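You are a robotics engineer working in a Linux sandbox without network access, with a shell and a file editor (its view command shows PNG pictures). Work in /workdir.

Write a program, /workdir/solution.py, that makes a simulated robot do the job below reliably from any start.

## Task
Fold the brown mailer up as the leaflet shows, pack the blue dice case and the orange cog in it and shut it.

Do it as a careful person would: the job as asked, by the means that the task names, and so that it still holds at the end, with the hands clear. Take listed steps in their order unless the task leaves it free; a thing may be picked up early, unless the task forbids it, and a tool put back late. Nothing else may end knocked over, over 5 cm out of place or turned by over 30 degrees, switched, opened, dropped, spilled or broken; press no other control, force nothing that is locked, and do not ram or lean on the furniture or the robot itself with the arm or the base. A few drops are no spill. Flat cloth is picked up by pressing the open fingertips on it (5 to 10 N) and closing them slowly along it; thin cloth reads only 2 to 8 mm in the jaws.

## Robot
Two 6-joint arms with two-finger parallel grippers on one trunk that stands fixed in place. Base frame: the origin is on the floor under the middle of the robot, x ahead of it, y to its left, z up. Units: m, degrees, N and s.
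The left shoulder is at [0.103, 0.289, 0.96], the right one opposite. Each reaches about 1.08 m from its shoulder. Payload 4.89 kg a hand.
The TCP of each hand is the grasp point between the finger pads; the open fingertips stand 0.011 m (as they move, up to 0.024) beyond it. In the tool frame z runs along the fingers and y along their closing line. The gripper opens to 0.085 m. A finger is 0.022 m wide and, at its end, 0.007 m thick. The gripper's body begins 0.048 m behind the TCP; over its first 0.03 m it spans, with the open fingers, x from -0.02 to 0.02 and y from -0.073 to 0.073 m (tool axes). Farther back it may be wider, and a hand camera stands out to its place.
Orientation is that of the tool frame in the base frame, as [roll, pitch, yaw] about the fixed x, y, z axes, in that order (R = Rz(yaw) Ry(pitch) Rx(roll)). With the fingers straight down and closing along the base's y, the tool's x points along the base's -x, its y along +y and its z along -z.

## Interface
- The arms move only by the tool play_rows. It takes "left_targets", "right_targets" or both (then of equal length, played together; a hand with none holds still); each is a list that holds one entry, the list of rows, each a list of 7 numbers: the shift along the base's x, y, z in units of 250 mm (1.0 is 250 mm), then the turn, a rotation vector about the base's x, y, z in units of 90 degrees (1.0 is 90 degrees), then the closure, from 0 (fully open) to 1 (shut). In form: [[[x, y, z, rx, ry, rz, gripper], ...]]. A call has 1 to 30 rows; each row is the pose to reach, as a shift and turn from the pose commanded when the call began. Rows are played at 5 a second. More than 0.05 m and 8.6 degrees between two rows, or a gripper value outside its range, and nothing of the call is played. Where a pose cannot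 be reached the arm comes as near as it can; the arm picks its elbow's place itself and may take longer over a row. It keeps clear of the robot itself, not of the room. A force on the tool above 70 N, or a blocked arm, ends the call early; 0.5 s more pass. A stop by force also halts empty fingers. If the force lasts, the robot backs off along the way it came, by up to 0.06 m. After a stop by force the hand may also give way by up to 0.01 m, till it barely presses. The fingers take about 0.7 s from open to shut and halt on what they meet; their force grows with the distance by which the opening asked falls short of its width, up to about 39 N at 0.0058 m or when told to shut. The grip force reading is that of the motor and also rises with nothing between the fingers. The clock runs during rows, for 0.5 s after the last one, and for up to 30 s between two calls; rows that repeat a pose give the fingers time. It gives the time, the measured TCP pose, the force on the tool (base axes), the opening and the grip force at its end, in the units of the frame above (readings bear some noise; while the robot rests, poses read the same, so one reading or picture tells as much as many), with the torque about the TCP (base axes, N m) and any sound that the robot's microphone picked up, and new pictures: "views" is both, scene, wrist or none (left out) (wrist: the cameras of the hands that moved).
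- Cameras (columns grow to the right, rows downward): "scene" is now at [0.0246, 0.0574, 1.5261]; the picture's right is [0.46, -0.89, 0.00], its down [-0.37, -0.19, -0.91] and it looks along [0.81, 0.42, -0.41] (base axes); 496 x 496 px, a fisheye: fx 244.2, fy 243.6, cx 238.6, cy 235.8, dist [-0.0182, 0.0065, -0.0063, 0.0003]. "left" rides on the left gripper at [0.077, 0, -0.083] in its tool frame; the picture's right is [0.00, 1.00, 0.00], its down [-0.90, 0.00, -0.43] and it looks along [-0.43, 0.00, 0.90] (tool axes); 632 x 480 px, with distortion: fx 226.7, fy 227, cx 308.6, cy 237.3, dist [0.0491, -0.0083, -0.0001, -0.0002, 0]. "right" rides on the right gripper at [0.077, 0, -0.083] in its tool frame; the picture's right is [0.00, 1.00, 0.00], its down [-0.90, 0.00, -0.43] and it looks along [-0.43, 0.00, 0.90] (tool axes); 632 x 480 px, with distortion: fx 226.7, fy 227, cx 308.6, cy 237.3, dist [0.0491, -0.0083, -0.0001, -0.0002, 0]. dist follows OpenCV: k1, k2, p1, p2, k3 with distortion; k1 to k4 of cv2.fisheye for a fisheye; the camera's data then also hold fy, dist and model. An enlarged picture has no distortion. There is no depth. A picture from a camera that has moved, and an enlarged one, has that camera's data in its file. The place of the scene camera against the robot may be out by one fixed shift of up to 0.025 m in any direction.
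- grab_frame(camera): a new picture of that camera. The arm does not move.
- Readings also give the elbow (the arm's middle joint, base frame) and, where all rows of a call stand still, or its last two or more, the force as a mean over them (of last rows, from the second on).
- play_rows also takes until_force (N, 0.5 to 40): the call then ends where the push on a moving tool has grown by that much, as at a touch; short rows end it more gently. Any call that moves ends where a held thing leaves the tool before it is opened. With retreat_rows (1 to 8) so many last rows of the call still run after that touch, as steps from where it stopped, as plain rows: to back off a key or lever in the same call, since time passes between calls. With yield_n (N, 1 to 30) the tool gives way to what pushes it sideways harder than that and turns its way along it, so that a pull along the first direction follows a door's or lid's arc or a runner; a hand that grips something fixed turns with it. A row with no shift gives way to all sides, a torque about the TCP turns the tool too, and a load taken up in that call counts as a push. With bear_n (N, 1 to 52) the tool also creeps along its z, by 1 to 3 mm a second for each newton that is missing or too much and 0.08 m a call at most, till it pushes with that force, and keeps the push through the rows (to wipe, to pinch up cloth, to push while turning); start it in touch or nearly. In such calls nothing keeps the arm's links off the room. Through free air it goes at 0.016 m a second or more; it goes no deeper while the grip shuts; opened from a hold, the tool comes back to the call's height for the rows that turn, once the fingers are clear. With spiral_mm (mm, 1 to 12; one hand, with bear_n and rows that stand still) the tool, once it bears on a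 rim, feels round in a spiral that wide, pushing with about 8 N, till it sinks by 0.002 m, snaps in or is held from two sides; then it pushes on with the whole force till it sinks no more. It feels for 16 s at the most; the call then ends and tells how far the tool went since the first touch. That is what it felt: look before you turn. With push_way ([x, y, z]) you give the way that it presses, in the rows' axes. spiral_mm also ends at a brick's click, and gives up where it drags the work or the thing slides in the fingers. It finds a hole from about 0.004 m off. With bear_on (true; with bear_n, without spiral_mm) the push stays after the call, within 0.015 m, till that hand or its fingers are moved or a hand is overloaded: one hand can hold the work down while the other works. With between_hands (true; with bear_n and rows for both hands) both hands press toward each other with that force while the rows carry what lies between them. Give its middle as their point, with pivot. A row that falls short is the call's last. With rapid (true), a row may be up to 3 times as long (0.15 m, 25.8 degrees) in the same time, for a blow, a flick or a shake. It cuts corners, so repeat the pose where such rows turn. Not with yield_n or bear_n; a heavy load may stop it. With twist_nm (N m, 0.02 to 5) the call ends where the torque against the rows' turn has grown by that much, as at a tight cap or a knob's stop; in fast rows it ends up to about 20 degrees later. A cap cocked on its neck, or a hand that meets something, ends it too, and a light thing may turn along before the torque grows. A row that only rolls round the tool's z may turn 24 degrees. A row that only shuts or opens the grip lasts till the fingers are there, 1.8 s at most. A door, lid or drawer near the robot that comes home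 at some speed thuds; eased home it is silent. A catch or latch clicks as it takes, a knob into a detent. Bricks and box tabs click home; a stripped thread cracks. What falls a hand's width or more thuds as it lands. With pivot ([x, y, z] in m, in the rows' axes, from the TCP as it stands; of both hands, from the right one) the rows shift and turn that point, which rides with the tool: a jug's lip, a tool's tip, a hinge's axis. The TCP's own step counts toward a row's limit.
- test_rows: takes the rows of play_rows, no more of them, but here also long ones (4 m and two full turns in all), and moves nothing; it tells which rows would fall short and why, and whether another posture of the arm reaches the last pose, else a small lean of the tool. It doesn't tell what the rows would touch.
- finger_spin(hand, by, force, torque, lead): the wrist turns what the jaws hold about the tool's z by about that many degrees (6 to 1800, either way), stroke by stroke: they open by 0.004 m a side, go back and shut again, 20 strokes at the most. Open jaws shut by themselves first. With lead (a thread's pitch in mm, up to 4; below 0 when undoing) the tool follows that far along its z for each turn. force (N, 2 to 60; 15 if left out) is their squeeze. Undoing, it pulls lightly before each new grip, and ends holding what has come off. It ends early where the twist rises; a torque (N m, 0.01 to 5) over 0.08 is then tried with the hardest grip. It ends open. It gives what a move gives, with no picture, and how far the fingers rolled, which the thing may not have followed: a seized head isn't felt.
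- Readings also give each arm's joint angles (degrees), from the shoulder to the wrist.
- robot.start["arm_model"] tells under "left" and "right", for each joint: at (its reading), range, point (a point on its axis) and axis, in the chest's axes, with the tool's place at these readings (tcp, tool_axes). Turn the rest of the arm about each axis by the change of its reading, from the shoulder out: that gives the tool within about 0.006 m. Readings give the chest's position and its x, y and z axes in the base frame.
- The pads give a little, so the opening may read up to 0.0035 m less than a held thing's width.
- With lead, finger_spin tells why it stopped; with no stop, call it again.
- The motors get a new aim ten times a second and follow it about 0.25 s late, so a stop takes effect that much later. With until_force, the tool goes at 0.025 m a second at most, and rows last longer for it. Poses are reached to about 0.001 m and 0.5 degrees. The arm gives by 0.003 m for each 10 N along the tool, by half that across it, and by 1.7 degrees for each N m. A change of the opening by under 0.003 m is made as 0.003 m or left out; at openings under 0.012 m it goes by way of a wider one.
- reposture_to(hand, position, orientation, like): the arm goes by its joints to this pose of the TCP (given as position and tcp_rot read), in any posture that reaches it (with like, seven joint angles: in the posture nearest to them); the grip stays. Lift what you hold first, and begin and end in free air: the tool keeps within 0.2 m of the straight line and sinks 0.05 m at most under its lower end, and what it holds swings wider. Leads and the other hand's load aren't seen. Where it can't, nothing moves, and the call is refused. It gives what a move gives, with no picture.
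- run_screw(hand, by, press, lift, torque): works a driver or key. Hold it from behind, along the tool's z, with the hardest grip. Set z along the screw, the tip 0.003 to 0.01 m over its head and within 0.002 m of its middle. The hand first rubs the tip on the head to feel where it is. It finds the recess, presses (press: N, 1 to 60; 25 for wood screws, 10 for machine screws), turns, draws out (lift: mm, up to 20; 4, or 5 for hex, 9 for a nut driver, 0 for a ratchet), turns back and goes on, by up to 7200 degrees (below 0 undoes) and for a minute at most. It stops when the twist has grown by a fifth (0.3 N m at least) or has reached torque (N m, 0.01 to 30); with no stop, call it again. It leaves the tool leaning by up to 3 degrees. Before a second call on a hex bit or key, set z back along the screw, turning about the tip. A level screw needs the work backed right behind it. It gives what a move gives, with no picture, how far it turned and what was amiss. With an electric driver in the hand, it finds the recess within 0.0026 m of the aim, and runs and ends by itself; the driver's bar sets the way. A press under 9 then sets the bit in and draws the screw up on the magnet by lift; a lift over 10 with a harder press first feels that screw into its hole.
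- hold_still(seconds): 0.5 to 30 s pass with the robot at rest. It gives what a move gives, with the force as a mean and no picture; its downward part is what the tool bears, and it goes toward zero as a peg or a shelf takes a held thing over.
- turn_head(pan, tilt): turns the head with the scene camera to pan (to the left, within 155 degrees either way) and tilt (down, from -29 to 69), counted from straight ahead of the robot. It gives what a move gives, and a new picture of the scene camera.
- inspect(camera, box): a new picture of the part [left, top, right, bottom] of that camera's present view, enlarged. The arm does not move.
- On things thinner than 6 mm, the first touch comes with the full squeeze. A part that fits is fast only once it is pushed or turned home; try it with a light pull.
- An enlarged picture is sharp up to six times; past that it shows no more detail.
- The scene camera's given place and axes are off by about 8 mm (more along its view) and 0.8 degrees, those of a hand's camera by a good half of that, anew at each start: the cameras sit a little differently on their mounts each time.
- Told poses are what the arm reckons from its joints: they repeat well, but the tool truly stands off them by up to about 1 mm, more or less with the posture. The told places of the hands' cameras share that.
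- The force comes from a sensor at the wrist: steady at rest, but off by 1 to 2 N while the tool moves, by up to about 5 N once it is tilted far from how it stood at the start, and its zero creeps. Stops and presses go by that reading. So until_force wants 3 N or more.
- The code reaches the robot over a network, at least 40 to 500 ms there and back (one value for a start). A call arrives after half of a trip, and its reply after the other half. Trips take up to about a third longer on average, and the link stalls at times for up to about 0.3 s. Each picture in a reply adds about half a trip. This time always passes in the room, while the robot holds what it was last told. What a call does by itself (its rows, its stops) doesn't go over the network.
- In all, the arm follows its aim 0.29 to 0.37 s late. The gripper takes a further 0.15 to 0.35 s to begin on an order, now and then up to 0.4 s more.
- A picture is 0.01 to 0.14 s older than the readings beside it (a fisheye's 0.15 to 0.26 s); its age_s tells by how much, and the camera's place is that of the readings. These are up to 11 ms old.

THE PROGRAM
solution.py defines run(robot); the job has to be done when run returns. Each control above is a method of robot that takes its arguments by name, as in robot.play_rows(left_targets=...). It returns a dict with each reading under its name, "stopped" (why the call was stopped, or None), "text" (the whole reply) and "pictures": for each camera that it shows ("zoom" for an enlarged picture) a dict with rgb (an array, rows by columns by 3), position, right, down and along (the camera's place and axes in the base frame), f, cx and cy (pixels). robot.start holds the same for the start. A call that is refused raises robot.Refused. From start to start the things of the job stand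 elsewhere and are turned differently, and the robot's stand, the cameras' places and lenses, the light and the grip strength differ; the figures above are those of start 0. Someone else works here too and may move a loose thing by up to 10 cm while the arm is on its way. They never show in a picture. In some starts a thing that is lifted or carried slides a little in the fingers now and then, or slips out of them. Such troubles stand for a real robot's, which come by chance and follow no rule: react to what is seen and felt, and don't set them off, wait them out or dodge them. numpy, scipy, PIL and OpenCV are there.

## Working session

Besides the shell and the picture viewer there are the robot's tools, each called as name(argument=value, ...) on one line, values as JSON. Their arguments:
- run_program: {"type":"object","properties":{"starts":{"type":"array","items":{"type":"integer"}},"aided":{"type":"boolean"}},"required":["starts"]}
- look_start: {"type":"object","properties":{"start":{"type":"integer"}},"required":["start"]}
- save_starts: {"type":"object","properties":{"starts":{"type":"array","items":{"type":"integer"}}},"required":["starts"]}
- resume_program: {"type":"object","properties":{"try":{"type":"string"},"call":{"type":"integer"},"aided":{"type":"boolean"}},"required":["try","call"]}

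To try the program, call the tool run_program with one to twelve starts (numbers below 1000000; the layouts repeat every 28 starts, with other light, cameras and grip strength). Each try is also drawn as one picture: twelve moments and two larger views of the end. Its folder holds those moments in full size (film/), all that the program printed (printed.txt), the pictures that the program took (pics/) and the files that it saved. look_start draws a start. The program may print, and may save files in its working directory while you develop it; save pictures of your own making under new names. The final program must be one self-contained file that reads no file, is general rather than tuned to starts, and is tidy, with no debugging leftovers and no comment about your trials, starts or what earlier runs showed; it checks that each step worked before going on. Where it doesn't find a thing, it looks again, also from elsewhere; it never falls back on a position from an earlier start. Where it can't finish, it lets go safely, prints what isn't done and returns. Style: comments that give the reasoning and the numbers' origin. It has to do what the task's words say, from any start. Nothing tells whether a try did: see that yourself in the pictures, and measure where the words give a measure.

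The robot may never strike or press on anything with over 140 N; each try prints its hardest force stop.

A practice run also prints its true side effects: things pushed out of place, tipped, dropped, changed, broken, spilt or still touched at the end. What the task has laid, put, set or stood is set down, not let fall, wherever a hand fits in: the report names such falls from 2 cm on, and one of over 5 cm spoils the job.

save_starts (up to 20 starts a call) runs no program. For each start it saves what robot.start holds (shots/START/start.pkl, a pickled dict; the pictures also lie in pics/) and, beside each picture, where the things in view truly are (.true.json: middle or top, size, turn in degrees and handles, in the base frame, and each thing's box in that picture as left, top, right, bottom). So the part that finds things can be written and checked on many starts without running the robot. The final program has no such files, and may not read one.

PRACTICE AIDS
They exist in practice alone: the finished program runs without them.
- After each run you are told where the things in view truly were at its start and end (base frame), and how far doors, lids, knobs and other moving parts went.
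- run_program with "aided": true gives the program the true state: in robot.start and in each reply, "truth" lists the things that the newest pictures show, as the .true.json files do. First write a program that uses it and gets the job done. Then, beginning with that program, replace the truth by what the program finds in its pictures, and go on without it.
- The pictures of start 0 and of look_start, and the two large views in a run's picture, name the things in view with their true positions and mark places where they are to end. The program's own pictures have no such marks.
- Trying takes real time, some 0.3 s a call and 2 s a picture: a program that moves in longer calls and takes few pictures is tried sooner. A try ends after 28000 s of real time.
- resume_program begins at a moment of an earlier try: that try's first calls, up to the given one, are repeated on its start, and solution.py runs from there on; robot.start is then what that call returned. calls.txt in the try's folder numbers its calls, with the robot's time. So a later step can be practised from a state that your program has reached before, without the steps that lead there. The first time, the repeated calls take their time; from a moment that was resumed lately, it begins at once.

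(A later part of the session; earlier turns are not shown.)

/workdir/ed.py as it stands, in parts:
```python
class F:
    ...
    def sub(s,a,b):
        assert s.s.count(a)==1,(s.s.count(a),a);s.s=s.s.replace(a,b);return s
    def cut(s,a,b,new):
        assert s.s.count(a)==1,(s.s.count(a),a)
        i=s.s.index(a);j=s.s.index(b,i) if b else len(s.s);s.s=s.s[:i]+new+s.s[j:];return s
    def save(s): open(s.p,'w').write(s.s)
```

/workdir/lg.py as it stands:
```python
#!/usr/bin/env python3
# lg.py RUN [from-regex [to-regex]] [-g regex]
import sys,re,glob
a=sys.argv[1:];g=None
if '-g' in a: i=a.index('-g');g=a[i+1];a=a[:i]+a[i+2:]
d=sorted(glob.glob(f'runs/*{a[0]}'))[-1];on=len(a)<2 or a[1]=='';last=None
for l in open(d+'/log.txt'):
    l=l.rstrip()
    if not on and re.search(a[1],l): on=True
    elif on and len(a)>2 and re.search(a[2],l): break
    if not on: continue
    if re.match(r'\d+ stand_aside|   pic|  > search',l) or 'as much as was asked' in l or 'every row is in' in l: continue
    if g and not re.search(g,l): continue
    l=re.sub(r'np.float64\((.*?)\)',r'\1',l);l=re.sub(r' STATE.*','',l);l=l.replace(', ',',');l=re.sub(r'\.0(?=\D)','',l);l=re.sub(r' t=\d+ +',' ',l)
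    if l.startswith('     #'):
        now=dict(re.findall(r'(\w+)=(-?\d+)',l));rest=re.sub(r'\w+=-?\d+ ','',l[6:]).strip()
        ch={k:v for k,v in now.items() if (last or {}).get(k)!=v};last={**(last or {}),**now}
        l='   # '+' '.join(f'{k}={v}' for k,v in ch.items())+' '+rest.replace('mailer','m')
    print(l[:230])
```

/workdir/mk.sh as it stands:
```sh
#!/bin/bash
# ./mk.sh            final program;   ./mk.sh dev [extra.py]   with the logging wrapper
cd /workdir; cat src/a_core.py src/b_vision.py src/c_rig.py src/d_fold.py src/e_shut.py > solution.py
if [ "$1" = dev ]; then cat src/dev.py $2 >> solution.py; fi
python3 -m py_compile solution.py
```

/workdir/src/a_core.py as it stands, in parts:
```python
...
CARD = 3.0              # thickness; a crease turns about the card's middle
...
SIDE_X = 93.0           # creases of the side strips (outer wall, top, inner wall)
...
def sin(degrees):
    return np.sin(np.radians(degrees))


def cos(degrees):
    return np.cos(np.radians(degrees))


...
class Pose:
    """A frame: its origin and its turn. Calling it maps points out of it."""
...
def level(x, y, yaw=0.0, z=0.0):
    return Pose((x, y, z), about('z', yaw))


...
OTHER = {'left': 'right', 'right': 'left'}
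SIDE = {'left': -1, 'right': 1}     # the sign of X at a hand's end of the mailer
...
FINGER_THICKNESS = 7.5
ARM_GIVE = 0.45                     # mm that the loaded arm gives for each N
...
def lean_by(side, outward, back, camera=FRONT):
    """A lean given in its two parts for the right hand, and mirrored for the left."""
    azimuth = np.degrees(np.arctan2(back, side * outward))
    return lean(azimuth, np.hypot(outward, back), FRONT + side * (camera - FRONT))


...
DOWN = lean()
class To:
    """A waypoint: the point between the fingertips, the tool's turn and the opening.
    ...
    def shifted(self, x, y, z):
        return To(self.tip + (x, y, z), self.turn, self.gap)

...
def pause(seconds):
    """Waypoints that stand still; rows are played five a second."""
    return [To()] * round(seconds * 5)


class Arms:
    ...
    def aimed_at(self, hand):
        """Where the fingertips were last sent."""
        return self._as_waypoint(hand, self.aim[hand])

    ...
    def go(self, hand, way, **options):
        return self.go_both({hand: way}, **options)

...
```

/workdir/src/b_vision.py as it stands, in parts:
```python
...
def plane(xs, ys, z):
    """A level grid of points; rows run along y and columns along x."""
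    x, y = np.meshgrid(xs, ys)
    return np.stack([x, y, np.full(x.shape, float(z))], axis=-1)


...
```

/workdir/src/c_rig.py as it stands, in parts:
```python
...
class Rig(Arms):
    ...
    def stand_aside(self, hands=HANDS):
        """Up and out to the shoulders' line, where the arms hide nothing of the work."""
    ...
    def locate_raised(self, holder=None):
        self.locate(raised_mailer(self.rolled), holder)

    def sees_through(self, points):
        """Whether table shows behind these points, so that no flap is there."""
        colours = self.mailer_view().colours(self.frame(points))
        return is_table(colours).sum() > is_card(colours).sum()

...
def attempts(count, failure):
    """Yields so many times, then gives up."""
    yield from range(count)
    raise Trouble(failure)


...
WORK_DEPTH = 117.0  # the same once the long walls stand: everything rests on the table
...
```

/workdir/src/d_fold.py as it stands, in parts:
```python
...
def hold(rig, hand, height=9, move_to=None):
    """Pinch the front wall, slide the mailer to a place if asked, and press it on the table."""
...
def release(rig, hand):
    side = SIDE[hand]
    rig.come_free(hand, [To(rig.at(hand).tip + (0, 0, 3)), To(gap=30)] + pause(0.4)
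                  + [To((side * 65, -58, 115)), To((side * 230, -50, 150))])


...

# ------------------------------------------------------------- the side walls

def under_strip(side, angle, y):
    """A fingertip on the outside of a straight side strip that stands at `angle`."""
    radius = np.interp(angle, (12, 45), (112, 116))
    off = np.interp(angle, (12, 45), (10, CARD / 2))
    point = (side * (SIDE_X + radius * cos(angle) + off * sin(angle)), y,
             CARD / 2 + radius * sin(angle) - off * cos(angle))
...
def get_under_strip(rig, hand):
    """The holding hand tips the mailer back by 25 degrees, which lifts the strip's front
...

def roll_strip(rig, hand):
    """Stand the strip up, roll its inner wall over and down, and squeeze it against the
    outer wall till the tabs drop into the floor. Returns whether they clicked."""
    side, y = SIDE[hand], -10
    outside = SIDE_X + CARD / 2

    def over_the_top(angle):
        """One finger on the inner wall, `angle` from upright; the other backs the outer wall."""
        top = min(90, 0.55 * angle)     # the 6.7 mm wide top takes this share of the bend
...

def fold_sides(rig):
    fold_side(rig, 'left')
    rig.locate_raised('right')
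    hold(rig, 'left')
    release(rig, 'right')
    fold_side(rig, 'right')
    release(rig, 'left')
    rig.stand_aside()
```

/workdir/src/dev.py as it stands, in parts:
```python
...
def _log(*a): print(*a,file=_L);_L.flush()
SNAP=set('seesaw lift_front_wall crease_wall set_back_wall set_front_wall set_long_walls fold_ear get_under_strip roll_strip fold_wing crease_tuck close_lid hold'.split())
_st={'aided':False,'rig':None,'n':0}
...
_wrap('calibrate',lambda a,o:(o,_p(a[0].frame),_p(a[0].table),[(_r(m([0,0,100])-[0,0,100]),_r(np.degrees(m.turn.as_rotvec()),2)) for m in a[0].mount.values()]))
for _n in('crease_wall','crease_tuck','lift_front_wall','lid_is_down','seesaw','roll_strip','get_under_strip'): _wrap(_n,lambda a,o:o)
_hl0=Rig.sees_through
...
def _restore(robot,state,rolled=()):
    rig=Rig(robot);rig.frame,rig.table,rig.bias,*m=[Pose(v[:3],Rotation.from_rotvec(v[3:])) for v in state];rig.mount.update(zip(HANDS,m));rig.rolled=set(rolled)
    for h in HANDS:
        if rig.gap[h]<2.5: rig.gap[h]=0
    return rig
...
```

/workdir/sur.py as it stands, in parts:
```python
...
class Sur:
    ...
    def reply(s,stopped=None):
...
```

resume_program(try="041_start55", call=229, aided=true)

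```text
start 55: the program ran to its end; ended at 407 s after 16 calls; force stops 0; side effects: pm box front is still touched; pm box left side is still touched; pm box left inner is still touched; picture: runs/042_start55/film.png
truly, at the start (base frame, m): brown mailer middle [0.741, 0.153, 0.741], turned 140.0 degrees; blue dice case middle [0.709, -0.269, 0.749], turned -35.0 degrees; brown mailer inside top [0.738, 0.15, 0.743], turned 140.0 degrees; orange cog middle [0.674, 0.431, 0.748], turned -46.0 degrees; brown mailer tuck flap middle [0.58, -0.038, 0.741], turned to -0.0 degrees (shut 90.0, open 0.0); brown mailer right inner wall middle [0.593, 0.278, 0.741], turned to 0.0 degrees (shut 90.0, open 0.0); brown mailer right wall top middle [0.619, 0.256, 0.741], turned to 0.0 degrees (shut 90.0, open 0.0); brown mailer right front ear middle [0.708, 0.291, 0.741], turned to -0.0 degrees (shut 90.0, open 0.0); brown mailer right outer wall middle [0.645, 0.234, 0.741], turned to -0.0 degrees (shut 90.0, open 0.0); brown mailer lid middle [0.632, 0.023, 0.741], turned to -0.0 degrees (shut 90.0, open 0.0); brown mailer left lid wing middle [0.712, -0.045, 0.741], turned to 0.0 degrees (shut 90.0, open 0.0); brown mailer right lid wing middle [0.551, 0.091, 0.741], turned to 0.0 degrees (shut 90.0, open 0.0); brown mailer right back ear middle [0.6, 0.162, 0.741], turned to 0.0 degrees (shut 90.0, open 0.0); brown mailer back wall middle [0.686, 0.087, 0.741], turned to -0.0 degrees (shut 90.0, open 0.0); brown mailer left back ear middle [0.774, 0.015, 0.741], turned to 0.0 degrees (shut 90.0, open 0.0); brown mailer front wall middle [0.796, 0.218, 0.741], turned to 0.0 degrees (shut 90.0, open 0.0)
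truly, at the end (base frame, m): brown mailer middle [0.629, 0.001, 0.741], turned -90.0 degrees; brown mailer inside top [0.633, 0.001, 0.743], turned -90.0 degrees; orange cog middle [0.674, 0.431, 0.748], turned -46.0 degrees; brown mailer left inner wall middle [0.628, 0.088, 0.775], turned to 102.3 degrees (shut 90.0, open 0.0); brown mailer left outer wall middle [0.628, 0.094, 0.773], turned to 90.4 degrees (shut 90.0, open 0.0); brown mailer left wall top middle [0.628, 0.09, 0.805], turned to 78.0 degrees (shut 90.0, open 0.0); brown mailer left back ear middle [0.66, 0.091, 0.773], turned to 90.0 degrees (shut 90.0, open 0.0); brown mailer front wall middle [0.574, 0.001, 0.773], turned to 89.9 degrees (shut 90.0, open 0.0); brown mailer right front ear middle [0.598, -0.088, 0.772], turned to 92.2 degrees (shut 90.0, open 0.0); brown mailer right back ear middle [0.661, -0.088, 0.773], turned to 93.0 degrees (shut 90.0, open 0.0); brown mailer right outer wall middle [0.629, -0.124, 0.742], turned to 0.1 degrees (shut 90.0, open 0.0); brown mailer left lid wing middle [0.689, 0.106, 0.857], turned to 0.0 degrees (shut 90.0, open 0.0); brown mailer back wall middle [0.684, 0.001, 0.773], turned to 86.6 degrees (shut 90.0, open 0.0); brown mailer right wall top middle [0.629, -0.159, 0.742], turned to 0.1 degrees (shut 90.0, open 0.0); brown mailer lid middle [0.689, 0.001, 0.857], turned to 0.7 degrees (shut 90.0, open 0.0); brown mailer right lid wing middle [0.689, -0.104, 0.857], turned to 0.0 degrees (shut 90.0, open 0.0)
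truly, parts that move: brown mailer tuck flap turns from 90 (shut) to 0 (open) degrees: -0 at the start, -0 to 2.8 on the way, 1 at the end; brown mailer right inner wall turns from 90 (shut) to 0 (open) degrees: 0 at the start, 0 to 0 on the way, 0 at the end; brown mailer right wall top turns from 90 (shut) to 0 (open) degrees: 0 at the start, 0 to 0.1 on the way, 0.1 at the end; brown mailer right front ear turns from 90 (shut) to 0 (open) degrees: -0 at the start, -75.4 to 164.5 on the way, 92.2 at the end; brown mailer right outer wall turns from 90 (shut) to 0 (open) degrees: -0 at the start, -0 to 0.2 on the way, 0.1 at the end; brown mailer lid turns from 90 (shut) to 0 (open) degrees: -0 at the start, -2 to 11.3 on the way, 0.7 at the end; brown mailer left lid wing turns from 90 (shut) to 0 (open) degrees: 0 at the start, 0 to 0 on the way, 0 at the end; brown mailer right lid wing turns from 90 (shut) to 0 (open) degrees: 0 at the start, 0 to 0 on the way, 0 at the end
```

```bash
cd /workdir; ./lg.py 042_start55; ls runs/042_start55/pics
```

```text
grasp 3.8 13.299999999999999
3 experiment:1711 | l [-91.5,-9.5,10.3] F[4,-1.5,8.3] w13.3
   # BW=87 FW=90 LBE=90 LIW=109 LOW=90 LWT=69 RBE=93 RFE=92 m[-1,-2,1]/-0
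  st (5,86.5,9) grasp 3.4
5 experiment:1711 | l [-91.3,-9.5,8.1] F[2.1,-1.3,6.9] w13.3
   # LIW=110 m[-1,-2,1]/-0
  st (5,86.5,7.5) grasp 3.3
7 experiment:1711 | l [-93.4,-10.1,11.2] F[0.9,-0.1,0.8] w15.1
   # LIW=105 LWT=75 m[-1,-2,2]/-0
  st (8,85,12) grasp 0.9
9 experiment:1711 | l [-91.9,-10.6,10.9] F[3.6,-2.7,0.4] w11.9
   # LIW=103 LWT=77 m[-1,-2,2]/-0
  st (5,87.5,12) grasp 3.4
11 experiment:1711 | l [-91.8,-10.4,10.8] F[6.1,-3.5,1.5] w11.9
   #  m[-1,-2,2]/-0
  st (5,89.5,12) grasp 8.5
13 experiment:1711 | l [-91.8,-10.4,10.8] F[5.4,-4.2,3.7] w11.5
   #  m[-1,-1,1]/-0
  st (5,89.5,10.5) grasp 7.9
15 experiment:1711 | l [-91.8,-10.3,10.7] F[5.2,-4.7,5.9] w11.9
   # LIW=102 LWT=78 m[-1,-1,1]/-0
  st (5,89.5,9) grasp 8.8
266_scene.json
266_scene.png
267_zoom.json
267_zoom.png
269_zoom.json
269_zoom.png
271_zoom.json
271_zoom.png
273_zoom.json
273_zoom.png
275_zoom.json
275_zoom.png
277_zoom.json
277_zoom.png
279_zoom.json
279_zoom.png
281_zoom.json
281_zoom.png
```

```bash
cd /workdir; cp -r src old/src_041; cat > /tmp/e.py <<'EOF'
from ed import F
new = '''def over_the_top(side, angle):
    """One finger on the inner wall, `angle` from upright; the other backs the outer wall."""
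    top = min(90, 0.55 * angle)     # the 6.7 mm wide top takes this share of the bend
    x = SIDE_X - 6.7 * sin(top) - 48 * sin(angle) + CARD / 2 * cos(angle)
    z = 64.7 + 6.7 * cos(top) + 48 * cos(angle) + CARD / 2 * sin(angle)
    x += np.interp(angle, (80, 100), (FINGER_THICKNESS, 0))     # from the tip's outer edge on
    slack = np.interp(angle, (90, 130, 170), (12, 3, 0))
    gap = min(1, angle / 60) * (OUTER_FACE + slack - x)
    return To((side * (x + gap / 2), ROLL_Y, z), DOWN, gap)


def roll_strip(rig, hand):
    """With a finger under the strip: stand it up, and roll its inner wall over and down."""
    side = SIDE[hand]
    rig.go(hand, [under_strip(side, angle, np.interp(angle, (30, 70), (-36, ROLL_Y)))
                  for angle in np.linspace(20, 98, 14)], step=16)
    rig.go(hand, [over_the_top(side, angle) for angle in (20, *range(30, 151, 15))], step=10)


def roll_strip_again(rig, hand):
    """A strip that did not lock stays curled, and may lean out by 45 degrees. One finger
    stands it up, while the hand leans so that the other passes over the inner wall."""
    side, gap = SIDE[hand], 62

    def outer_pad(x, z, outward=45):
        return To((side * (x - gap / 2 * cos(outward)), ROLL_Y, z + gap / 2 * sin(outward)),
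                  lean_by(side, outward, 0), gap)

    rig.go(hand, [outer_pad(200, 110), outer_pad(175, 35)], step=45)
    rig.go(hand, [outer_pad(135, 35), outer_pad(97, 48), outer_pad(97, 54, 20)]
           + [over_the_top(side, angle) for angle in range(105, 151, 15)], step=10)


def lock_strip(rig, hand, tight):
    """Squeeze the inner wall against the outer one, by `tight` mm more than closes them
    (2 N each), so that the tabs scrape along the floor and drop into their slots. Then
    press the wall's top, which drives them home. Returns whether they clicked."""
    side = SIDE[hand]

    def squeeze(inward, x, z, tight=0):
        """The inner pad's lower edge at (x, z). The hand leans inward, so that this edge
        alone bears on the wall: a flat pad's friction would keep the tabs from dropping."""
        gap = (OUTER_FACE - x + 37 * sin(inward)) / cos(inward)     # the pads are 37 mm long
        return To((side * (x + gap / 2 * cos(inward)), ROLL_Y, z + gap / 2 * sin(inward)),
                  lean_by(side, -inward, 0), gap - tight)

    def on_top(z):
        return To((side * 89.5, ROLL_Y, z))

    rig.heard = ''
    closing = ((6, 63, 18), (12, 67, 12), (12, 71, 11), (12, 75, 11.5), (12, 79, 12),
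               (10, 82, 12), (8, 85, 12))
    rig.go(hand, [squeeze(*stage) for stage in closing]
           + [squeeze(5, 86.5, z, tight) for z in (12, 12, 12, 10.5, 9)] + pause(0.4), step=2)
    rig.go(hand, [To(turn=DOWN, gap=30), To(), on_top(80)], step=20)
    rig.go(hand, [To(gap=0)] + pause(0.4) + [on_top(71)])
    rig.go(hand, [on_top(58)], step=3, until_force=20)
    rig.go(hand, [on_top(95), To((side * 230, -40, 150))])
    return 'click' in rig.heard


def fold_side(rig, hand):
    """Fold and lock the side wall at this hand's end; the other hand already holds."""
    side, holder = SIDE[hand], OTHER[hand]
    strip_end = plane(side * np.arange(185.0, 215, 3), np.arange(-35.0, 35, 5), CARD)
    curled = False
    for attempt in attempts(5, f'the {hand} side wall could not be folded and locked'):
        rig.locate_raised(holder)
        if curled or get_under_strip(rig, hand):
            (roll_strip_again if curled else roll_strip)(rig, hand)
            if lock_strip(rig, hand, tight=2.5 + min(attempt, 3)):
                rig.rolled.add(hand)
                return
        else:
            rig.go(hand, [rig.aimed_at(hand).shifted(side * 50, 0, 0)])
        release(rig, holder)
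        rig.stand_aside()
        rig.locate_raised()
        curled = rig.sees_through(strip_end)
        hold(rig, holder, move_to=rig.table * level(0, WORK_DEPTH))


'''
F('d_fold').cut('def roll_strip(rig, hand):','def fold_sides(rig):',new).sub('''# ------------------------------------------------------------- the side walls

''','''# ------------------------------------------------------------- the side walls

OUTER_FACE = SIDE_X + CARD / 2      # of an upright side wall
ROLL_Y = -10.0      # where the hand works on it, clear of the upright lid


''').save()
EOF
cat ed.py; PYTHONPATH=. python3 /tmp/e.py; sed -i "s/get_under_strip roll_strip fold_wing/get_under_strip roll_strip roll_strip_again lock_strip fold_wing/; s/'seesaw','roll_strip'/'seesaw','lock_strip'/" src/dev.py; sed -i 's/roll_strip/lock_strip/g' chk.py; cat chk.py; grep -n "def fold_sides" -B6 -A3 src/d_fold.py
cat > /tmp/x3.py <<'EOF'

def experiment(robot):
    rig=_restore(robot,[[629.7, 0.5, 739.51, 0.0, 0.0, -1.5621], [510.69, 0.0, 739.51, 0.0, 0.0, -1.569313], [0.92, 2.3, -8.68, 0.006903, 7.3e-05, 0.00547], [-2.24, 1.54, -1.53, -0.009699, 0.000366, 0.003043], [2.56, -2.74, 0.81, -0.003504, 0.00714, -0.003052]])
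    _st['rig']=rig;_st['aided']=True
    rig.gap['left']=over_the_top(-1,150).gap;rig.gap['right']=0
    rig.aim['right']=Pose(rig.aim['right'].origin-ARM_GIVE*np.array(rig.reply['right_contact_force']),rig.aim['right'].turn)
    _log('LOCK',lock_strip(rig,'left',2.5))
    rig.rolled.add('left')
    rig.locate_raised('right')
    hold(rig, 'left')
    release(rig, 'right')
    # a first attempt that lets the curled strip go
    real=globals()['lock_strip'];n=[0]
    def fake(rig,hand,tight):
        n[0]+=1
        if n[0]>1: return real(rig,hand,tight)
        rig.go(hand,[To(gap=60),To((SIDE[hand]*85,-10,120)),To((SIDE[hand]*230,-40,150))],step=20)
        return False
    globals()['lock_strip']=fake
    fold_side(rig,'right')
EOF
./mk.sh dev /tmp/x3.py
```

```text
class F:
    def __init__(s,p): s.p='/workdir/src/'+p+'.py';s.s=open(s.p).read()
    def sub(s,a,b):
        assert s.s.count(a)==1,(s.s.count(a),a);s.s=s.s.replace(a,b);return s
    def cut(s,a,b,new):
        assert s.s.count(a)==1,(s.s.count(a),a)
        i=s.s.index(a);j=s.s.index(b,i) if b else len(s.s);s.s=s.s[:i]+new+s.s[j:];return s
    def save(s): open(s.p,'w').write(s.s)
#!/usr/bin/env python3
# chk.py RUNPREFIX: anomalies in the logs
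import sys,re,glob,numpy as np
for d in sorted(glob.glob(f'runs/{sys.argv[1]}*')):
    try: L=open(d+'/log.txt').read().split('\n')
    except: continue
    out=[];step='';maxf=(0,'');n=0;cnt={}
    for l in L:
        l=re.sub(r'np.float64\((.*?)\)',r'\1',l)
        if l.startswith('=='): step=l.split()[1]
        m=re.match(r'(\d+) (\w+):\d+ t=\d+ (\w*)',l)
        if m:
            n=m.group(1)
            if m.group(3)=='slip': out.append(f'{n} slip in {m.group(2)}')
            for f in re.findall(r'F\[(.*?)\]',l):
                v=np.linalg.norm(eval(f))
                if v>maxf[0]: maxf=(round(v),m.group(2))
        m=re.search(r'locate moved \(\[(.*?)\], (.*?)\)',l)
        if m:
            v=eval(m.group(1));a=float(m.group(2))
            if np.hypot(v[0],v[1])>7 or abs(a)>3: out.append(f'{n} {step} moved {v[0]:.0f},{v[1]:.0f}/{a:.0f}')
        m=re.match(r'  > (\w+) ',l)
        if m:
            cnt[m.group(1)]=cnt.get(m.group(1),0)+1
            if re.search(r' \(?False',l) and not(m.group(1)=='sees_through' and step=='start_long_walls'): out.append(f'{n} {m.group(1)} False')
            if m.group(1)=='fit_mailer' and 'None' in l: out.append(f'{n} {step} nofit')
            if m.group(1)=='find_thing' and "', None" in l: out.append(f'{n} {step} nothing')
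        if 'passed its limit' in l or 'REFUSED' in l or 'blocked' in l: out.append(f'{n} {l[:90]}')
    print(d[5:],'maxF',maxf,'things',cnt.get('find_thing'),'cal',cnt.get('calibrate'),'|','; '.join(out))
367-        rig.stand_aside()
368-        rig.locate_raised()
369-        curled = rig.sees_through(strip_end)
370-        hold(rig, holder, move_to=rig.table * level(0, WORK_DEPTH))
371-
372-
373:def fold_sides(rig):
374-    fold_side(rig, 'left')
375-    rig.locate_raised('right')
376-    hold(rig, 'left')
```

resume_program(try="041_start55", call=227, aided=true)

```text
start 55: the program ran to its end; ended at 467 s after 50 calls; force stops 0; side effects: pm box front is still touched; picture: runs/043_start55/film.png
truly, at the start (base frame, m): brown mailer middle [0.741, 0.153, 0.741], turned 140.0 degrees; blue dice case middle [0.709, -0.269, 0.749], turned -35.0 degrees; brown mailer inside top [0.738, 0.15, 0.743], turned 140.0 degrees; orange cog middle [0.674, 0.431, 0.748], turned -46.0 degrees; brown mailer tuck flap middle [0.58, -0.038, 0.741], turned to -0.0 degrees (shut 90.0, open 0.0); brown mailer right inner wall middle [0.593, 0.278, 0.741], turned to 0.0 degrees (shut 90.0, open 0.0); brown mailer right wall top middle [0.619, 0.256, 0.741], turned to 0.0 degrees (shut 90.0, open 0.0); brown mailer right front ear middle [0.708, 0.291, 0.741], turned to -0.0 degrees (shut 90.0, open 0.0); brown mailer right outer wall middle [0.645, 0.234, 0.741], turned to -0.0 degrees (shut 90.0, open 0.0); brown mailer lid middle [0.632, 0.023, 0.741], turned to -0.0 degrees (shut 90.0, open 0.0); brown mailer left lid wing middle [0.712, -0.045, 0.741], turned to 0.0 degrees (shut 90.0, open 0.0); brown mailer right lid wing middle [0.551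, 0.091, 0.741], turned to 0.0 degrees (shut 90.0, open 0.0); brown mailer right back ear middle [0.6, 0.162, 0.741], turned to 0.0 degrees (shut 90.0, open 0.0); brown mailer back wall middle [0.686, 0.087, 0.741], turned to -0.0 degrees (shut 90.0, open 0.0); brown mailer left back ear middle [0.774, 0.015, 0.741], turned to 0.0 degrees (shut 90.0, open 0.0); brown mailer front wall middle [0.796, 0.218, 0.741], turned to 0.0 degrees (shut 90.0, open 0.0)
truly, at the end (base frame, m): brown mailer middle [0.629, 0.002, 0.742], turned -90.0 degrees; blue dice case middle [0.742, -0.444, 0.749], turned 0.0 degrees; brown mailer inside top [0.633, 0.002, 0.743], turned -90.0 degrees; orange cog middle [0.674, 0.431, 0.748], turned -46.0 degrees; brown mailer front wall middle [0.575, 0.001, 0.773], turned to 90.0 degrees (shut 90.0, open 0.0); brown mailer left inner wall middle [0.628, 0.088, 0.774], turned to 92.2 degrees (shut 90.0, open 0.0); brown mailer left outer wall middle [0.628, 0.095, 0.773], turned to 89.6 degrees (shut 90.0, open 0.0); brown mailer left wall top middle [0.628, 0.092, 0.805], turned to 87.1 degrees (shut 90.0, open 0.0); brown mailer left back ear middle [0.659, 0.092, 0.772], turned to 89.5 degrees (shut 90.0, open 0.0); brown mailer back wall middle [0.684, 0.002, 0.773], turned to 88.5 degrees (shut 90.0, open 0.0); brown mailer right front ear middle [0.599, -0.089, 0.772], turned to 89.1 degrees (shut 90.0, open 0.0); brown mailer lid middle [0.685, 0.002, 0.857], turned to 0.3 degrees (shut 90.0, open 0.0); brown mailer left lid wing middle [0.685, 0.107, 0.857], turned to 0.0 degrees (shut 90.0, open 0.0); brown mailer right back ear middle [0.66, -0.088, 0.772], turned to 89.6 degrees (shut 90.0, open 0.0); brown mailer right outer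 wall middle [0.63, -0.113, 0.766], turned to 49.0 degrees (shut 90.0, open 0.0); brown mailer right inner wall middle [0.629, -0.115, 0.822], turned to 21.8 degrees (shut 90.0, open 0.0)
truly, parts that move: brown mailer tuck flap turns from 90 (shut) to 0 (open) degrees: -0 at the start, -0 to 2.8 on the way, 0.9 at the end; brown mailer right inner wall turns from 90 (shut) to 0 (open) degrees: 0 at the start, 0 to 48.2 on the way, 21.8 at the end; brown mailer right wall top turns from 90 (shut) to 0 (open) degrees: 0 at the start, 0 to 99.2 on the way, 52.5 at the end; brown mailer right front ear turns from 90 (shut) to 0 (open) degrees: -0 at the start, -75.4 to 164.5 on the way, 89.1 at the end; brown mailer right outer wall turns from 90 (shut) to 0 (open) degrees: -0 at the start, -0 to 90.5 on the way, 49 at the end; brown mailer lid turns from 90 (shut) to 0 (open) degrees: -0 at the start, -2 to 11.3 on the way, 0.3 at the end; brown mailer left lid wing turns from 90 (shut) to 0 (open) degrees: 0 at the start, 0 to 0 on the way, 0 at the end; brown mailer right lid wing turns from 90 (shut) to 0 (open) degrees: 0 at the start, 0 to 0 on the way, 0 at the end
([[*_r(p.origin,2),*_r(p.turn.as_rotvec(),6)] for p in(rig.frame,rig.table,rig.bias,*rig.mount.values())]));return f(rig,*a,**k)
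                                                                                                                                                                                ~^^^^^^^^^^^^
  File "solution.py", line 1331, in fold_side
    rig.locate_raised(holder)
    ~~~~~~~~~~~~~~~~~^^^^^^^^
  File "solution.py", line 645, in locate_raised
    self.locate(raised_mailer(self.rolled), holder)
    ~~~~~~~~~~~^^^^^^^^^^^^^^^^^^^^^^^^^^^^^^^^^^^^
  File "solution.py", line 1706, in _loc
    before=s.frame;_loc0(s,*a,**k);_log('  > locate moved',_p(before.inv()*s.frame));_truth(_st['last'])
                   ~~~~~^^^^^^^^^^
  File "solution.py", line 640, in locate
    raise Trouble('the mailer is not to be seen')
<run_path>.Trouble: the mailer is not to be seen
```

```bash
cd /workdir; ./lg.py 043_start55 | cut -c1-150 | head -90; cat src/b_vision.py
```

```text
   ! ['heard: click,click']
2 lock_strip:1316 | l [-91.3,-10.1,12.9] F[2.1,-1.5,9.3] w11.9
   # BW=87 FW=90 LBE=90 LIW=100 LOW=90 LWT=80 RBE=93 RFE=92 m[-1,-2,1]/-0
4 lock_strip:1318 | l [-90,-10.3,79.7] F[1.4,-1.1,-0.6] w30.2
   # BW=88 LIW=99 m[-1,-2,2]/-0
6 lock_strip:1319 | l [-90.2,-9.8,70.4] F[0.4,-1.1,0] w0.0
   #  m[-1,-2,2]/-0
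8 lock_strip:1320 | l [-89.1,-10.1,65.8] F[0.2,-4.4,17.1] w0.0
   # LIW=92 LWT=87 m[-1,-2,1]/-0
10 lock_strip:1321 | l [-229.8,-40,149.7] F[1.1,-1.5,0.9] w0.0
   #  m[-1,-2,2]/-0
  > lock_strip True
LOCK True
  > fit_mailer ([629.5,0.2,739.5],-90.1)
  > locate moved ([0.3,-0.2,0],-0.6)
   #  m[-1,-1,2]/0 case[444,113,9]/90 cog[-431,44,8]/44
13 pinch_front_wall:1142 | l [-38.5,-53.6,8.6] F[0.2,-0.5,0.7] w13.7
14 pinch_front_wall:1144 | l [-38.3,-54.6,9.1] F[0.2,-3.2,1.1] w2.9
15 hold:1155 | l [-38.3,-54.5,9.1] F[-2.2,-8.7,21.3] w2.9
   #  m[-1,-0,2]/0
17 release:1164 | r [230.6,-53.5,150.7] F[-0.8,-0,-0.4] w29.9
== fold_side ('right',) after call 17
  > fit_mailer ([630.1,-0.8,739.5],-90.7)
  > locate moved ([1,0.6,0],-0.6)
   #  m[-1,-1,2]/1 case[442,117,9]/91 cog[-432,39,8]/45
19 get_under_strip:1252 | r [248.6,-35.9,9] F[-1,-1.9,-1.9] w0.0
   #  m[-1,-0,2]/1
21 get_under_strip:1253 | l [-38.9,-45.4,51.8] F[-0.9,-0.7,0] w2.9
   # FW=91 m[-2,1,23]/1/t24
23 get_under_strip:1256 | r [211.6,-36.1,8.6] F[-0.4,-2.4,-1.9] w0.0
   # ROW=1 m[-2,2,24]/-0/t24
25 get_under_strip:1257 | l [-39,-56.9,9.2] F[-2.5,-1.7,7.5] w3.2 | r [209.5,-36.5,13.7] F[-1.4,-2.7,-3.4] w0.0
   # RIW=5 ROW=11 RWT=6 m[-2,-2,3]/1/t1
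27 get_under_strip:1260 | l [-39,-56.8,9.1] F[-2.5,-5.1,21.4] w3.2
   #  m[-2,-2,3]/1/t1
  > get_under_strip True
29 roll_strip:1278 | r [86.2,-9.6,117.2] F[1,-0.3,0.8] w0.0
   # FW=90 RIW=8 ROW=90 RWT=9 m[-2,-2,2]/1
31 roll_strip:1280 | r [78.2,-10.3,25.5] F[-1.1,-0.6,2.6] w35.3
   # RBE=91 RFE=91 RIW=48 RWT=99 m[-2,-1,2]/1
33 fake:1741 | r [229.8,-40.1,149.9] F[-0.3,0.5,0.1] w60.1
34 release:1164 | l [-231.2,-53,149.8] F[1.2,-1.4,0.8] w29.9
  > fit_mailer ([627.5,1.4,739.5],-89.6)
  > locate moved ([-2.2,-2.7,0],1.1)
   #  m[-1,-1,1]/-0 case[446,112,9]/90 cog[-429,49,8]/44
  > sees_through True
38 pinch_front_wall:1142 | l [-37.2,-54.4,9.3] F[0.4,-1.6,0.9] w14.0
39 pinch_front_wall:1144 | l [-37.3,-54.4,9.6] F[-0.1,-1.8,1.2] w2.9
40 hold:1153 | l [-37.2,-53.1,9.4] F[0.9,-1.3,0.8] w2.9
   # RBE=90 RFE=89 RIW=22 ROW=49 m[-1,1,2]/-0
42 hold:1155 | l [-37.5,-53.2,9.6] F[-2.5,-6.6,21.6] w2.9
   #  m[-2,1,2]/-0
  > fit_mailer None
  > fit_mailer None
47 wider_looks:628 | r [220.9,-19.9,300.1] F[-0.4,0.2,0.6] w60.1
  > fit_mailer None
Traceback (most recent call last):
  File "solution.py",line 1722,in run
    try: (globals().get('experiment') or _run0)(_Proxy(robot))
         ~~~~~~~~~~~~~~~~~~~~~~~~~~~~~~~~~~~~~~^^^^^^^^^^^^^^^
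  File "solution.py",line 1744,in experiment
    fold_side(rig,'right')
    ~~~~~~~~~^^^^^^^^^^^^^
  File "solution.py",line 1711,in g
    _log('==',name,a,'after call',_st['n'],'STATE',json.dumps([[*_r(p.origin,2),*_r(p.turn.as_rotvec(),6)] for p in(rig.frame,rig.table,rig.bias,*rig.
                                                                                                                                                      
  File "solution.py",line 1331,in fold_side
    rig.locate_raised(holder)
    ~~~~~~~~~~~~~~~~~^^^^^^^^
  File "solution.py",line 645,in locate_raised
    self.locate(raised_mailer(self.rolled),holder)
    ~~~~~~~~~~~^^^^^^^^^^^^^^^^^^^^^^^^^^^^^^^^^^^^
  File "solution.py",line 1706,in _loc
    before=s.frame;_loc0(s,*a,**k);_log('  > locate moved',_p(before.inv()*s.frame));_truth(_st['last'])
                   ~~~~~^^^^^^^^^^
  File "solution.py",line 640,in locate
    raise Trouble('the mailer is not to be seen')
<run_path>.Trouble: the mailer is not to be seen

# -------------------------------------------------------------------- seeing

class View:
    """A picture with its camera. `bias` maps true places to where the camera puts them."""

    def __init__(self, picture, bias=None):
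        self.picture = picture
        self.bias = bias or Pose()
        self.eye = self.bias.inv()(np.array(picture['position']) * 1000)
        self.rgb = picture['rgb'].astype(np.float32) + 4    # keeps black out of the logarithm
        # Light and colour cast vary, so colours are taken against the white table,
        # which makes up the brightest part of every picture.
        pixels = self.rgb[::4, ::4].reshape(-1, 3)
        grey = pixels.min(axis=1)
        self.rgb /= np.median(pixels[grey >= np.percentile(grey, 80)], axis=0)

    def pixels(self, points):
        camera = self.picture
        ray = self.bias(points) / 1000 - camera['position']
        x, y, z = (ray @ np.array(camera[axis]) for axis in ('right', 'down', 'along'))
        k = camera.get('dist')
        if camera.get('model') == 'fisheye':
            radius = np.maximum(np.hypot(x, y), 1e-9)
            angle = np.arctan2(radius, z)
            scale = angle * np.polyval([*k[::-1], 1], angle ** 2) / radius
            u, v = x * scale, y * scale
        else:
            u, v = x / np.maximum(z, 1e-3), y / np.maximum(z, 1e-3)
            if k is not None:
                r2 = np.minimum(u * u + v * v, 4)    # past the picture the polynomial folds back
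                scale = np.polyval([k[4], k[1], k[0], 1], r2)
                u, v = (u * scale + 2 * k[2] * u * v + k[3] * (r2 + 2 * u * u),
                        v * scale + 2 * k[3] * u * v + k[2] * (r2 + 2 * v * v))
        return (u * camera['f'] + camera['cx'],
                v * camera.get('fy', camera['f']) + camera['cy'])

    def colours(self, grid):
        """The colours at a two-dimensional array of points; black outside the picture."""
        u, v = (np.clip(a, -9, 9999).astype(np.float32) for a in self.pixels(grid))
        return cv2.remap(self.rgb, u, v, cv2.INTER_LINEAR, borderValue=(0.02, 0.02, 0.02))


def plane(xs, ys, z):
    """A level grid of points; rows run along y and columns along x."""
    x, y = np.meshgrid(xs, ys)
    return np.stack([x, y, np.full(x.shape, float(z))], axis=-1)


def ratio(colours, one, other):
    return np.log(colours[..., 'rgb'.index(one)] / colours[..., 'rgb'.index(other)])


# Against the table, log(red / blue) is 0.36 for the card and -0.84 for the dice case;
# log(red / green) is 0.14 for the card and 0.63 for the cog. The limits lie between.
# The brightness limits keep out the black grippers and the dark floor.

def is_table(colours):
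    return (np.abs(ratio(colours, 'r', 'b')) < 0.18) & (colours[..., 1] > 0.5)


def is_card(colours):
    return ((ratio(colours, 'r', 'b') > 0.2) & (ratio(colours, 'r', 'g') < 0.4)
            & (colours[..., 0] > 0.3))


def is_blue(colours):
    return (ratio(colours, 'r', 'b') < -0.5) & (colours[..., 2] > 0.22)


def is_orange(colours):
    return (ratio(colours, 'r', 'g') > 0.42) & (colours[..., 0] > 0.3)


class Thing:
    def __init__(self, name, length, width, height, has_colour):
        self.name = name
        self.length, self.width, self.height = length, width, height
        self.has_colour = has_colour
        self.round = length == width


CASE = Thing('the blue dice case', 58, 40, 18, is_blue)
COG = Thing('the orange cog', 51, 51, 17, is_orange)


def edges(line, height, side=1):
    """Samples of an upright face of the mailer, every 4 mm: x, y, outward normal, height.

    The line runs counter-clockwise at the right end; side = -1 mirrors it.
    """
    samples = []
    for a, b in zip(np.array(line[:-1], float), np.array(line[1:], float)):
        length = np.linalg.norm(b - a)
        along = (b - a) / length
        for distance in np.arange(4, length - 3.9, 4):      # corners are blurred
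            samples.append([*(a + along * distance), along[1], -along[0], height])
    return np.array(samples) * (side, 1, side, 1, 1)


def both_ends(line, height):
    return np.vstack([edges(line, height, side) for side in (-1, 1)])


FLAT_BLANK = both_ends(HALF_OUTLINE, CARD)
FLAT_STRIPS = both_ends(STRIP_OUTLINE, CARD)


def raised_mailer(rolled=()):
    """The edges that show against the table once the long walls stand."""
    parts = [edges([(-88, -55.5), (88, -55.5)], 64.2)]
    for hand in HANDS:
        if hand in rolled:
            parts.append(edges([(94.5, -52), (94.5, 52)], 66.2, SIDE[hand]))
        else:
            parts.append(edges(STRIP_OUTLINE, CARD, SIDE[hand]))
    return np.vstack(parts)


def silhouette(model, eye):
    """A face that is turned to the eye ends at its foot, any other at its top."""
    normals = np.c_[model[:, 2:4], np.zeros(len(model))]
    facing = np.sum((eye[:2] - model[:, :2]) * model[:, 2:4], axis=1) > 0
    return np.c_[model[:, :2], np.where(facing, 0, model[:, 4])], normals


def search_mailer(view, model, guess, reach=140, turns=range(-40, 41, 4)):
    """Try all places within `reach` of a guess, at the given turns, for the pose that has
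    card just inside the model's edges and table just outside."""
    cell, half = 4, 76      # the blank reaches 290 mm from the middle of its floor
    points, normals = silhouette(model, guess.inv()(view.eye))
    span = np.arange(-(reach // cell) - half, reach // cell + half + 1) * cell
    layers = []
    for height, chosen in ((0, points[:, 2] <= CARD), (points[:, 2].max(), points[:, 2] > CARD)):
        if chosen.any():
            colours = view.colours(guess(plane(span, span, height)))
            layers.append((is_card(colours).astype(np.float32) - is_table(colours), chosen))
    best_score, best = -np.inf, guess
    for turn in turns:
        score = 0
        for evidence, chosen in layers:
            pattern = np.zeros((2 * half + 1, 2 * half + 1), np.float32)
            for depth in (-9, -5, 5, 9):
                spots = about('z', turn).apply(points[chosen] + depth * normals[chosen])
                column, row = (np.rint(spots[:, :2] / cell).astype(int) + half).T
                np.add.at(pattern, (row, column), -np.sign(depth))
            score = score + cv2.matchTemplate(evidence, pattern, cv2.TM_CCORR)
        _, top, _, (column, row) = cv2.minMaxLoc(score)
        if top > best_score:
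            best_score, best = top, guess * level(span[column + half], span[row + half], turn)
    return best


def edge_offsets(view, pose, points, normals, reach):
    """How far outward of each point the card gives way to table; NaN where it doesn't."""
    cell, band = 0.5, 8     # each side of an edge is judged over 4 mm
    along = np.arange(-reach - cell * band, reach + cell * band, cell) + cell / 2
    colours = view.colours(pose(points[:, None] + normals[:, None] * along[:, None]))
    sums = np.pad(np.cumsum(colours, axis=1), ((0, 0), (1, 0), (0, 0)))
    means = (sums[:, band:] - sums[:, :-band]) / band
    inside, outside = means[:, :-band], means[:, band:]
    # Red minus blue is nil on the table, in shadow too, and mixes linearly across an edge.
    drop = (inside[..., 0] - inside[..., 2]) - (outside[..., 0] - outside[..., 2])
    best = np.argmax(drop * (is_card(inside) & is_table(outside)), axis=1)
    rows = np.arange(len(points))
    found = is_card(inside[rows, best]) & is_table(outside[rows, best])
    return np.where(found, best * cell - reach, np.nan)


def fit_mailer(view, model, pose, may_tilt=False):
    """Draw the model onto the edges in the picture. Returns None if too few agree."""
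    free = list(range(6)) if may_tilt else [0, 1, 5]
    for reach, tolerance in ((14, 6), (10, 3), (6, 1.5), (4, 1), (4, 1)):
        eye = pose.inv()(view.eye)
        points, normals = silhouette(model, eye)
        offsets = edge_offsets(view, pose, points, normals, reach)
        seen = ~np.isnan(offsets)
        points, normals, offsets = points[seen], normals[seen], offsets[seen]
        # A point that rises is seen to shift away from the eye.
        rays = points - eye
        effect = np.c_[normals[:, :2], -np.sum(normals * rays, axis=1) / rays[:, 2]]
        system = np.c_[effect, np.cross(points, effect) / 100][:, free]
        change = np.zeros(len(free))
        for _ in range(6):
            weights = 1 / (1 + ((offsets - system @ change) / tolerance) ** 2)
            weighted = system.T * weights
            change = np.linalg.solve(weighted @ system + 0.01 * np.eye(len(free)),
                                     weighted @ offsets)
        move = np.zeros(6)
        move[free] = change
        pose = pose * Pose(move[:3], Rotation.from_rotvec(move[3:] / 100))
    # A hand may hide much, but what is left has to fix both X and Y.
    agreeing = normals[np.abs(offsets - system @ change) < 1.5]
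    share = np.sum(agreeing[:, :2] ** 2, axis=0) / np.sum(model[:, 2:4] ** 2, axis=0)
    return pose if share.min() > 0.2 else None


def find_table(view, height):
    """The table's frame: origin on its front edge, X to the robot's right, Y across it."""
    band = 6
    xs, ys = np.arange(200.0, 750), np.arange(-280.0, 281, 8)
    colours = cv2.blur(view.colours(plane(xs, ys, height)), (band, 1))
    # The floor can be as pale as the table in shade, so the edge is known by its step.
    behind, before = colours[:, band:], colours[:, :-band]
    step = (behind - before)[..., 2] * (is_table(behind) & (behind[..., 2] > 0.65))
    peaks = (step > 0.25) & (step == cv2.dilate(step, np.ones((1, 4 * band + 1), np.uint8)))
    row, column = np.nonzero(peaks)
    if len(row) == 0:
        return None
    found, ys = xs[column] + band / 2 - 0.5, ys[row]
    # The blank and the fingers make such steps too, but no line across the whole view.
    lines = [(slope, x) for slope in np.arange(-0.1, 0.11, 0.02) for x in xs[::3]]
    slope, x = max(lines, key=lambda line: np.sum(np.abs(found - np.polyval(line, ys)) < 4))
    for tolerance in (6, 3):
        on_line = np.abs(found - x - slope * ys) < tolerance
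        if on_line.sum() < 25:
            return None
        slope, x = np.polyfit(ys[on_line], found[on_line], 1)
    return level(x, 0, FRONT - np.degrees(np.arctan(slope)), height)


def find_thing(view, thing, frame, xs, ys, base=0.0):
    """The pose of a thing (X along its length) that rests `base` high in a part of `frame`."""
    top = base + thing.height
    colours = view.colours(frame(plane(xs, ys, top)))
    cell = xs[1] - xs[0]
    mask = cv2.morphologyEx(thing.has_colour(colours).astype(np.uint8), cv2.MORPH_CLOSE,
                            np.ones((3, 3), np.uint8))
    ground = is_table(colours) | is_card(colours)
    eye = frame.inv()(view.eye)
    best_error, best = 0.8, None
    for contour in cv2.findContours(mask, cv2.RETR_EXTERNAL, cv2.CHAIN_APPROX_SIMPLE)[0]:
        hull = cv2.convexHull(contour)
        if cv2.contourArea(hull) * cell ** 2 < 0.25 * thing.length * thing.width:
            continue
        blob = cv2.fillConvexPoly(np.zeros_like(mask), hull, 1)
        ring = cv2.dilate(blob, np.ones((2 * int(12 / cell) + 1,) * 2, np.uint8)) > blob
        if ground[ring].mean() < 0.3:       # not on the table: an arm's cap, the next bench
            continue
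        # The outline also holds the sides that face the eye. The footprint is what it has
        # in common when cast on the level of the top and on that of the base.
        upper = hull[:, 0] * cell + (xs[0], ys[0])
        lower = eye[:2] + (upper - eye[:2]) * (eye[2] - base) / (eye[2] - top)
        area, print_ = cv2.intersectConvexConvex(upper.astype(np.float32),
                                                 lower.astype(np.float32))
        if area <= 0:
            continue
        (x, y), (a, b), angle = cv2.minAreaRect(print_)
        error = abs(np.log(max(a, b) / thing.length)) + abs(np.log(min(a, b) / thing.width))
        if error < best_error:
            best_error, best = error, frame * level(x, y, angle if a > b else angle + 90, base)
    return best
```

```bash
cd /workdir; cat > /tmp/e.py <<'EOF'
from ed import F
f=F('d_fold')
f.cut('def roll_strip(rig, hand):','def roll_strip_again','''def roll_strip(rig, hand):
    """Stand the flat strip up, and roll its inner wall over and down. Returns False if the
    holding hand lost the mailer before that."""
    side = SIDE[hand]
    rig.locate_raised(OTHER[hand])
    if not get_under_strip(rig, hand):
        rig.go(hand, [rig.aimed_at(hand).shifted(side * 50, 0, 0)])
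        return False
    rig.go(hand, [under_strip(side, angle, np.interp(angle, (30, 70), (-36, ROLL_Y)))
                  for angle in np.linspace(20, 98, 14)], step=16)
    rig.go(hand, [over_the_top(side, angle) for angle in (20, *range(30, 151, 15))], step=10)
    return True


''')
f.cut('''        rig.locate_raised(holder)
        if curled or''','''        release(rig, holder)
        rig.stand_aside()
        rig.locate_raised()
        curled''','''        if curled:
            roll_strip_again(rig, hand)
        if (curled or roll_strip(rig, hand)) and lock_strip(rig, hand, 2.5 + min(attempt, 3)):
            rig.rolled.add(hand)
            return
''')
f.save()
EOF
PYTHONPATH=. python3 /tmp/e.py; grep -n "^34\|^33\|^3[5-9]" runs/043_start55/calls.txt; tail -25 runs/043_start55/calls.txt; head -3 runs/043_start55/calls.txt
```

```text
33:33 48.6 s play_rows
34:34 51.5 s play_rows
35:35 53.4 s play_rows
36:36 55.7 s play_rows
37:37 57.0 s play_rows
38:38 59.5 s play_rows
39:39 59.5 s inspect
253 425.9 s inspect
254 428.0 s play_rows
255 428.0 s inspect
256 431.5 s play_rows
257 431.6 s inspect
258 435.5 s play_rows
259 435.6 s inspect
260 439.9 s play_rows
261 444.1 s play_rows
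262 447.6 s play_rows
263 447.7 s inspect
264 447.8 s inspect
265 453.1 s play_rows
266 454.8 s play_rows
267 455.7 s play_rows
268 455.7 s inspect
269 457.9 s play_rows
270 457.9 s inspect
271 458.0 s inspect
272 459.1 s play_rows
273 459.2 s inspect
274 462.2 s play_rows
275 463.3 s hold_still
276 463.3 s grab_frame
277 466.5 s play_rows
1 1.1 s turn_head
2 3.6 s play_rows
3 3.7 s inspect
```

```bash
cd /workdir; cat > /tmp/x3.py <<'EOF'

def experiment(robot):
    rig=_restore(robot,[[627.7, 0.0, 739.51, 0.0, 0.0, -1.5693], [510.69, 0.0, 739.51, 0.0, 0.0, -1.569313], [0.92, 2.3, -8.68, 0.006903, 7.3e-05, 0.00547], [-2.24, 1.54, -1.53, -0.009699, 0.000366, 0.003043], [2.56, -2.74, 0.81, -0.003504, 0.00714, -0.003052]],['left'])
    _st['rig']=rig;_st['aided']=True
    rig.gap['left']=0
    rig.aim['left']=Pose(rig.aim['left'].origin-ARM_GIVE*np.array(rig.reply['left_contact_force']),rig.aim['left'].turn)
    roll_strip_again(rig,'right')
    _log('LOCK',lock_strip(rig,'right',3.5))
EOF
./mk.sh dev /tmp/x3.py
```

```text
(no output)
```

resume_program(try="043_start55", call=270, aided=true)

```text
start 55: the program ran to its end; ended at 481 s after 15 calls; force stops 0; side effects: pm box front is still touched; picture: runs/044_start55/film.png
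truly, at the start (base frame, m): brown mailer middle [0.741, 0.153, 0.741], turned 140.0 degrees; blue dice case middle [0.709, -0.269, 0.749], turned -35.0 degrees; brown mailer inside top [0.738, 0.15, 0.743], turned 140.0 degrees; orange cog middle [0.674, 0.431, 0.748], turned -46.0 degrees; brown mailer tuck flap middle [0.58, -0.038, 0.741], turned to -0.0 degrees (shut 90.0, open 0.0); brown mailer right inner wall middle [0.593, 0.278, 0.741], turned to 0.0 degrees (shut 90.0, open 0.0); brown mailer right wall top middle [0.619, 0.256, 0.741], turned to 0.0 degrees (shut 90.0, open 0.0); brown mailer right front ear middle [0.708, 0.291, 0.741], turned to -0.0 degrees (shut 90.0, open 0.0); brown mailer right outer wall middle [0.645, 0.234, 0.741], turned to -0.0 degrees (shut 90.0, open 0.0); brown mailer lid middle [0.632, 0.023, 0.741], turned to -0.0 degrees (shut 90.0, open 0.0); brown mailer left lid wing middle [0.712, -0.045, 0.741], turned to 0.0 degrees (shut 90.0, open 0.0); brown mailer right lid wing middle [0.551, 0.091, 0.741], turned to 0.0 degrees (shut 90.0, open 0.0); brown mailer right back ear middle [0.6, 0.162, 0.741], turned to 0.0 degrees (shut 90.0, open 0.0); brown mailer back wall middle [0.686, 0.087, 0.741], turned to -0.0 degrees (shut 90.0, open 0.0); brown mailer left back ear middle [0.774, 0.015, 0.741], turned to 0.0 degrees (shut 90.0, open 0.0); brown mailer front wall middle [0.796, 0.218, 0.741], turned to 0.0 degrees (shut 90.0, open 0.0)
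truly, at the end (base frame, m): brown mailer middle [0.629, 0.001, 0.742], turned -90.0 degrees; blue dice case middle [0.742, -0.444, 0.749], turned 0.0 degrees; brown mailer inside top [0.633, 0.001, 0.743], turned -90.0 degrees; orange cog middle [0.674, 0.431, 0.748], turned -46.0 degrees; brown mailer front wall middle [0.575, 0.001, 0.773], turned to 89.9 degrees (shut 90.0, open 0.0); brown mailer left front ear middle [0.598, 0.091, 0.772], turned to 89.5 degrees (shut 90.0, open 0.0); brown mailer left inner wall middle [0.629, 0.088, 0.774], turned to 92.2 degrees (shut 90.0, open 0.0); brown mailer left outer wall middle [0.629, 0.095, 0.773], turned to 89.6 degrees (shut 90.0, open 0.0); brown mailer left wall top middle [0.629, 0.092, 0.805], turned to 87.1 degrees (shut 90.0, open 0.0); brown mailer left back ear middle [0.659, 0.092, 0.772], turned to 89.5 degrees (shut 90.0, open 0.0); brown mailer back wall middle [0.683, 0.002, 0.773], turned to 89.3 degrees (shut 90.0, open 0.0); brown mailer right front ear middle [0.599, -0.089, 0.772], turned to 89.5 degrees (shut 90.0, open 0.0); brown mailer right inner wall middle [0.63, -0.085, 0.774], turned to 93.3 degrees (shut 90.0, open 0.0); brown mailer lid middle [0.684, 0.002, 0.857], turned to 0.3 degrees (shut 90.0, open 0.0); brown mailer right outer wall middle [0.63, -0.092, 0.773], turned to 89.6 degrees (shut 90.0, open 0.0); brown mailer right wall top middle [0.63, -0.089, 0.805], turned to 86.1 degrees (shut 90.0, open 0.0)
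truly, parts that move: brown mailer tuck flap turns from 90 (shut) to 0 (open) degrees: -0 at the start, -0 to 1 on the way, 0.9 at the end; brown mailer right inner wall turns from 90 (shut) to 0 (open) degrees: 0 at the start, 0 to 100.3 on the way, 93.3 at the end; brown mailer right wall top turns from 90 (shut) to 0 (open) degrees: 0 at the start, 0 to 99.2 on the way, 86.1 at the end; brown mailer right front ear turns from 90 (shut) to 0 (open) degrees: -0 at the start, -0 to 92.3 on the way, 89.5 at the end; brown mailer right outer wall turns from 90 (shut) to 0 (open) degrees: -0 at the start, -0 to 90.5 on the way, 89.6 at the end; brown mailer lid turns from 90 (shut) to 0 (open) degrees: -0 at the start, -0 to 0.7 on the way, 0.3 at the end; brown mailer left lid wing turns from 90 (shut) to 0 (open) degrees: 0 at the start, 0 to 0 on the way, 0 at the end; brown mailer right lid wing turns from 90 (shut) to 0 (open) degrees: 0 at the start, 0 to 0 on the way, 0 at the end
```

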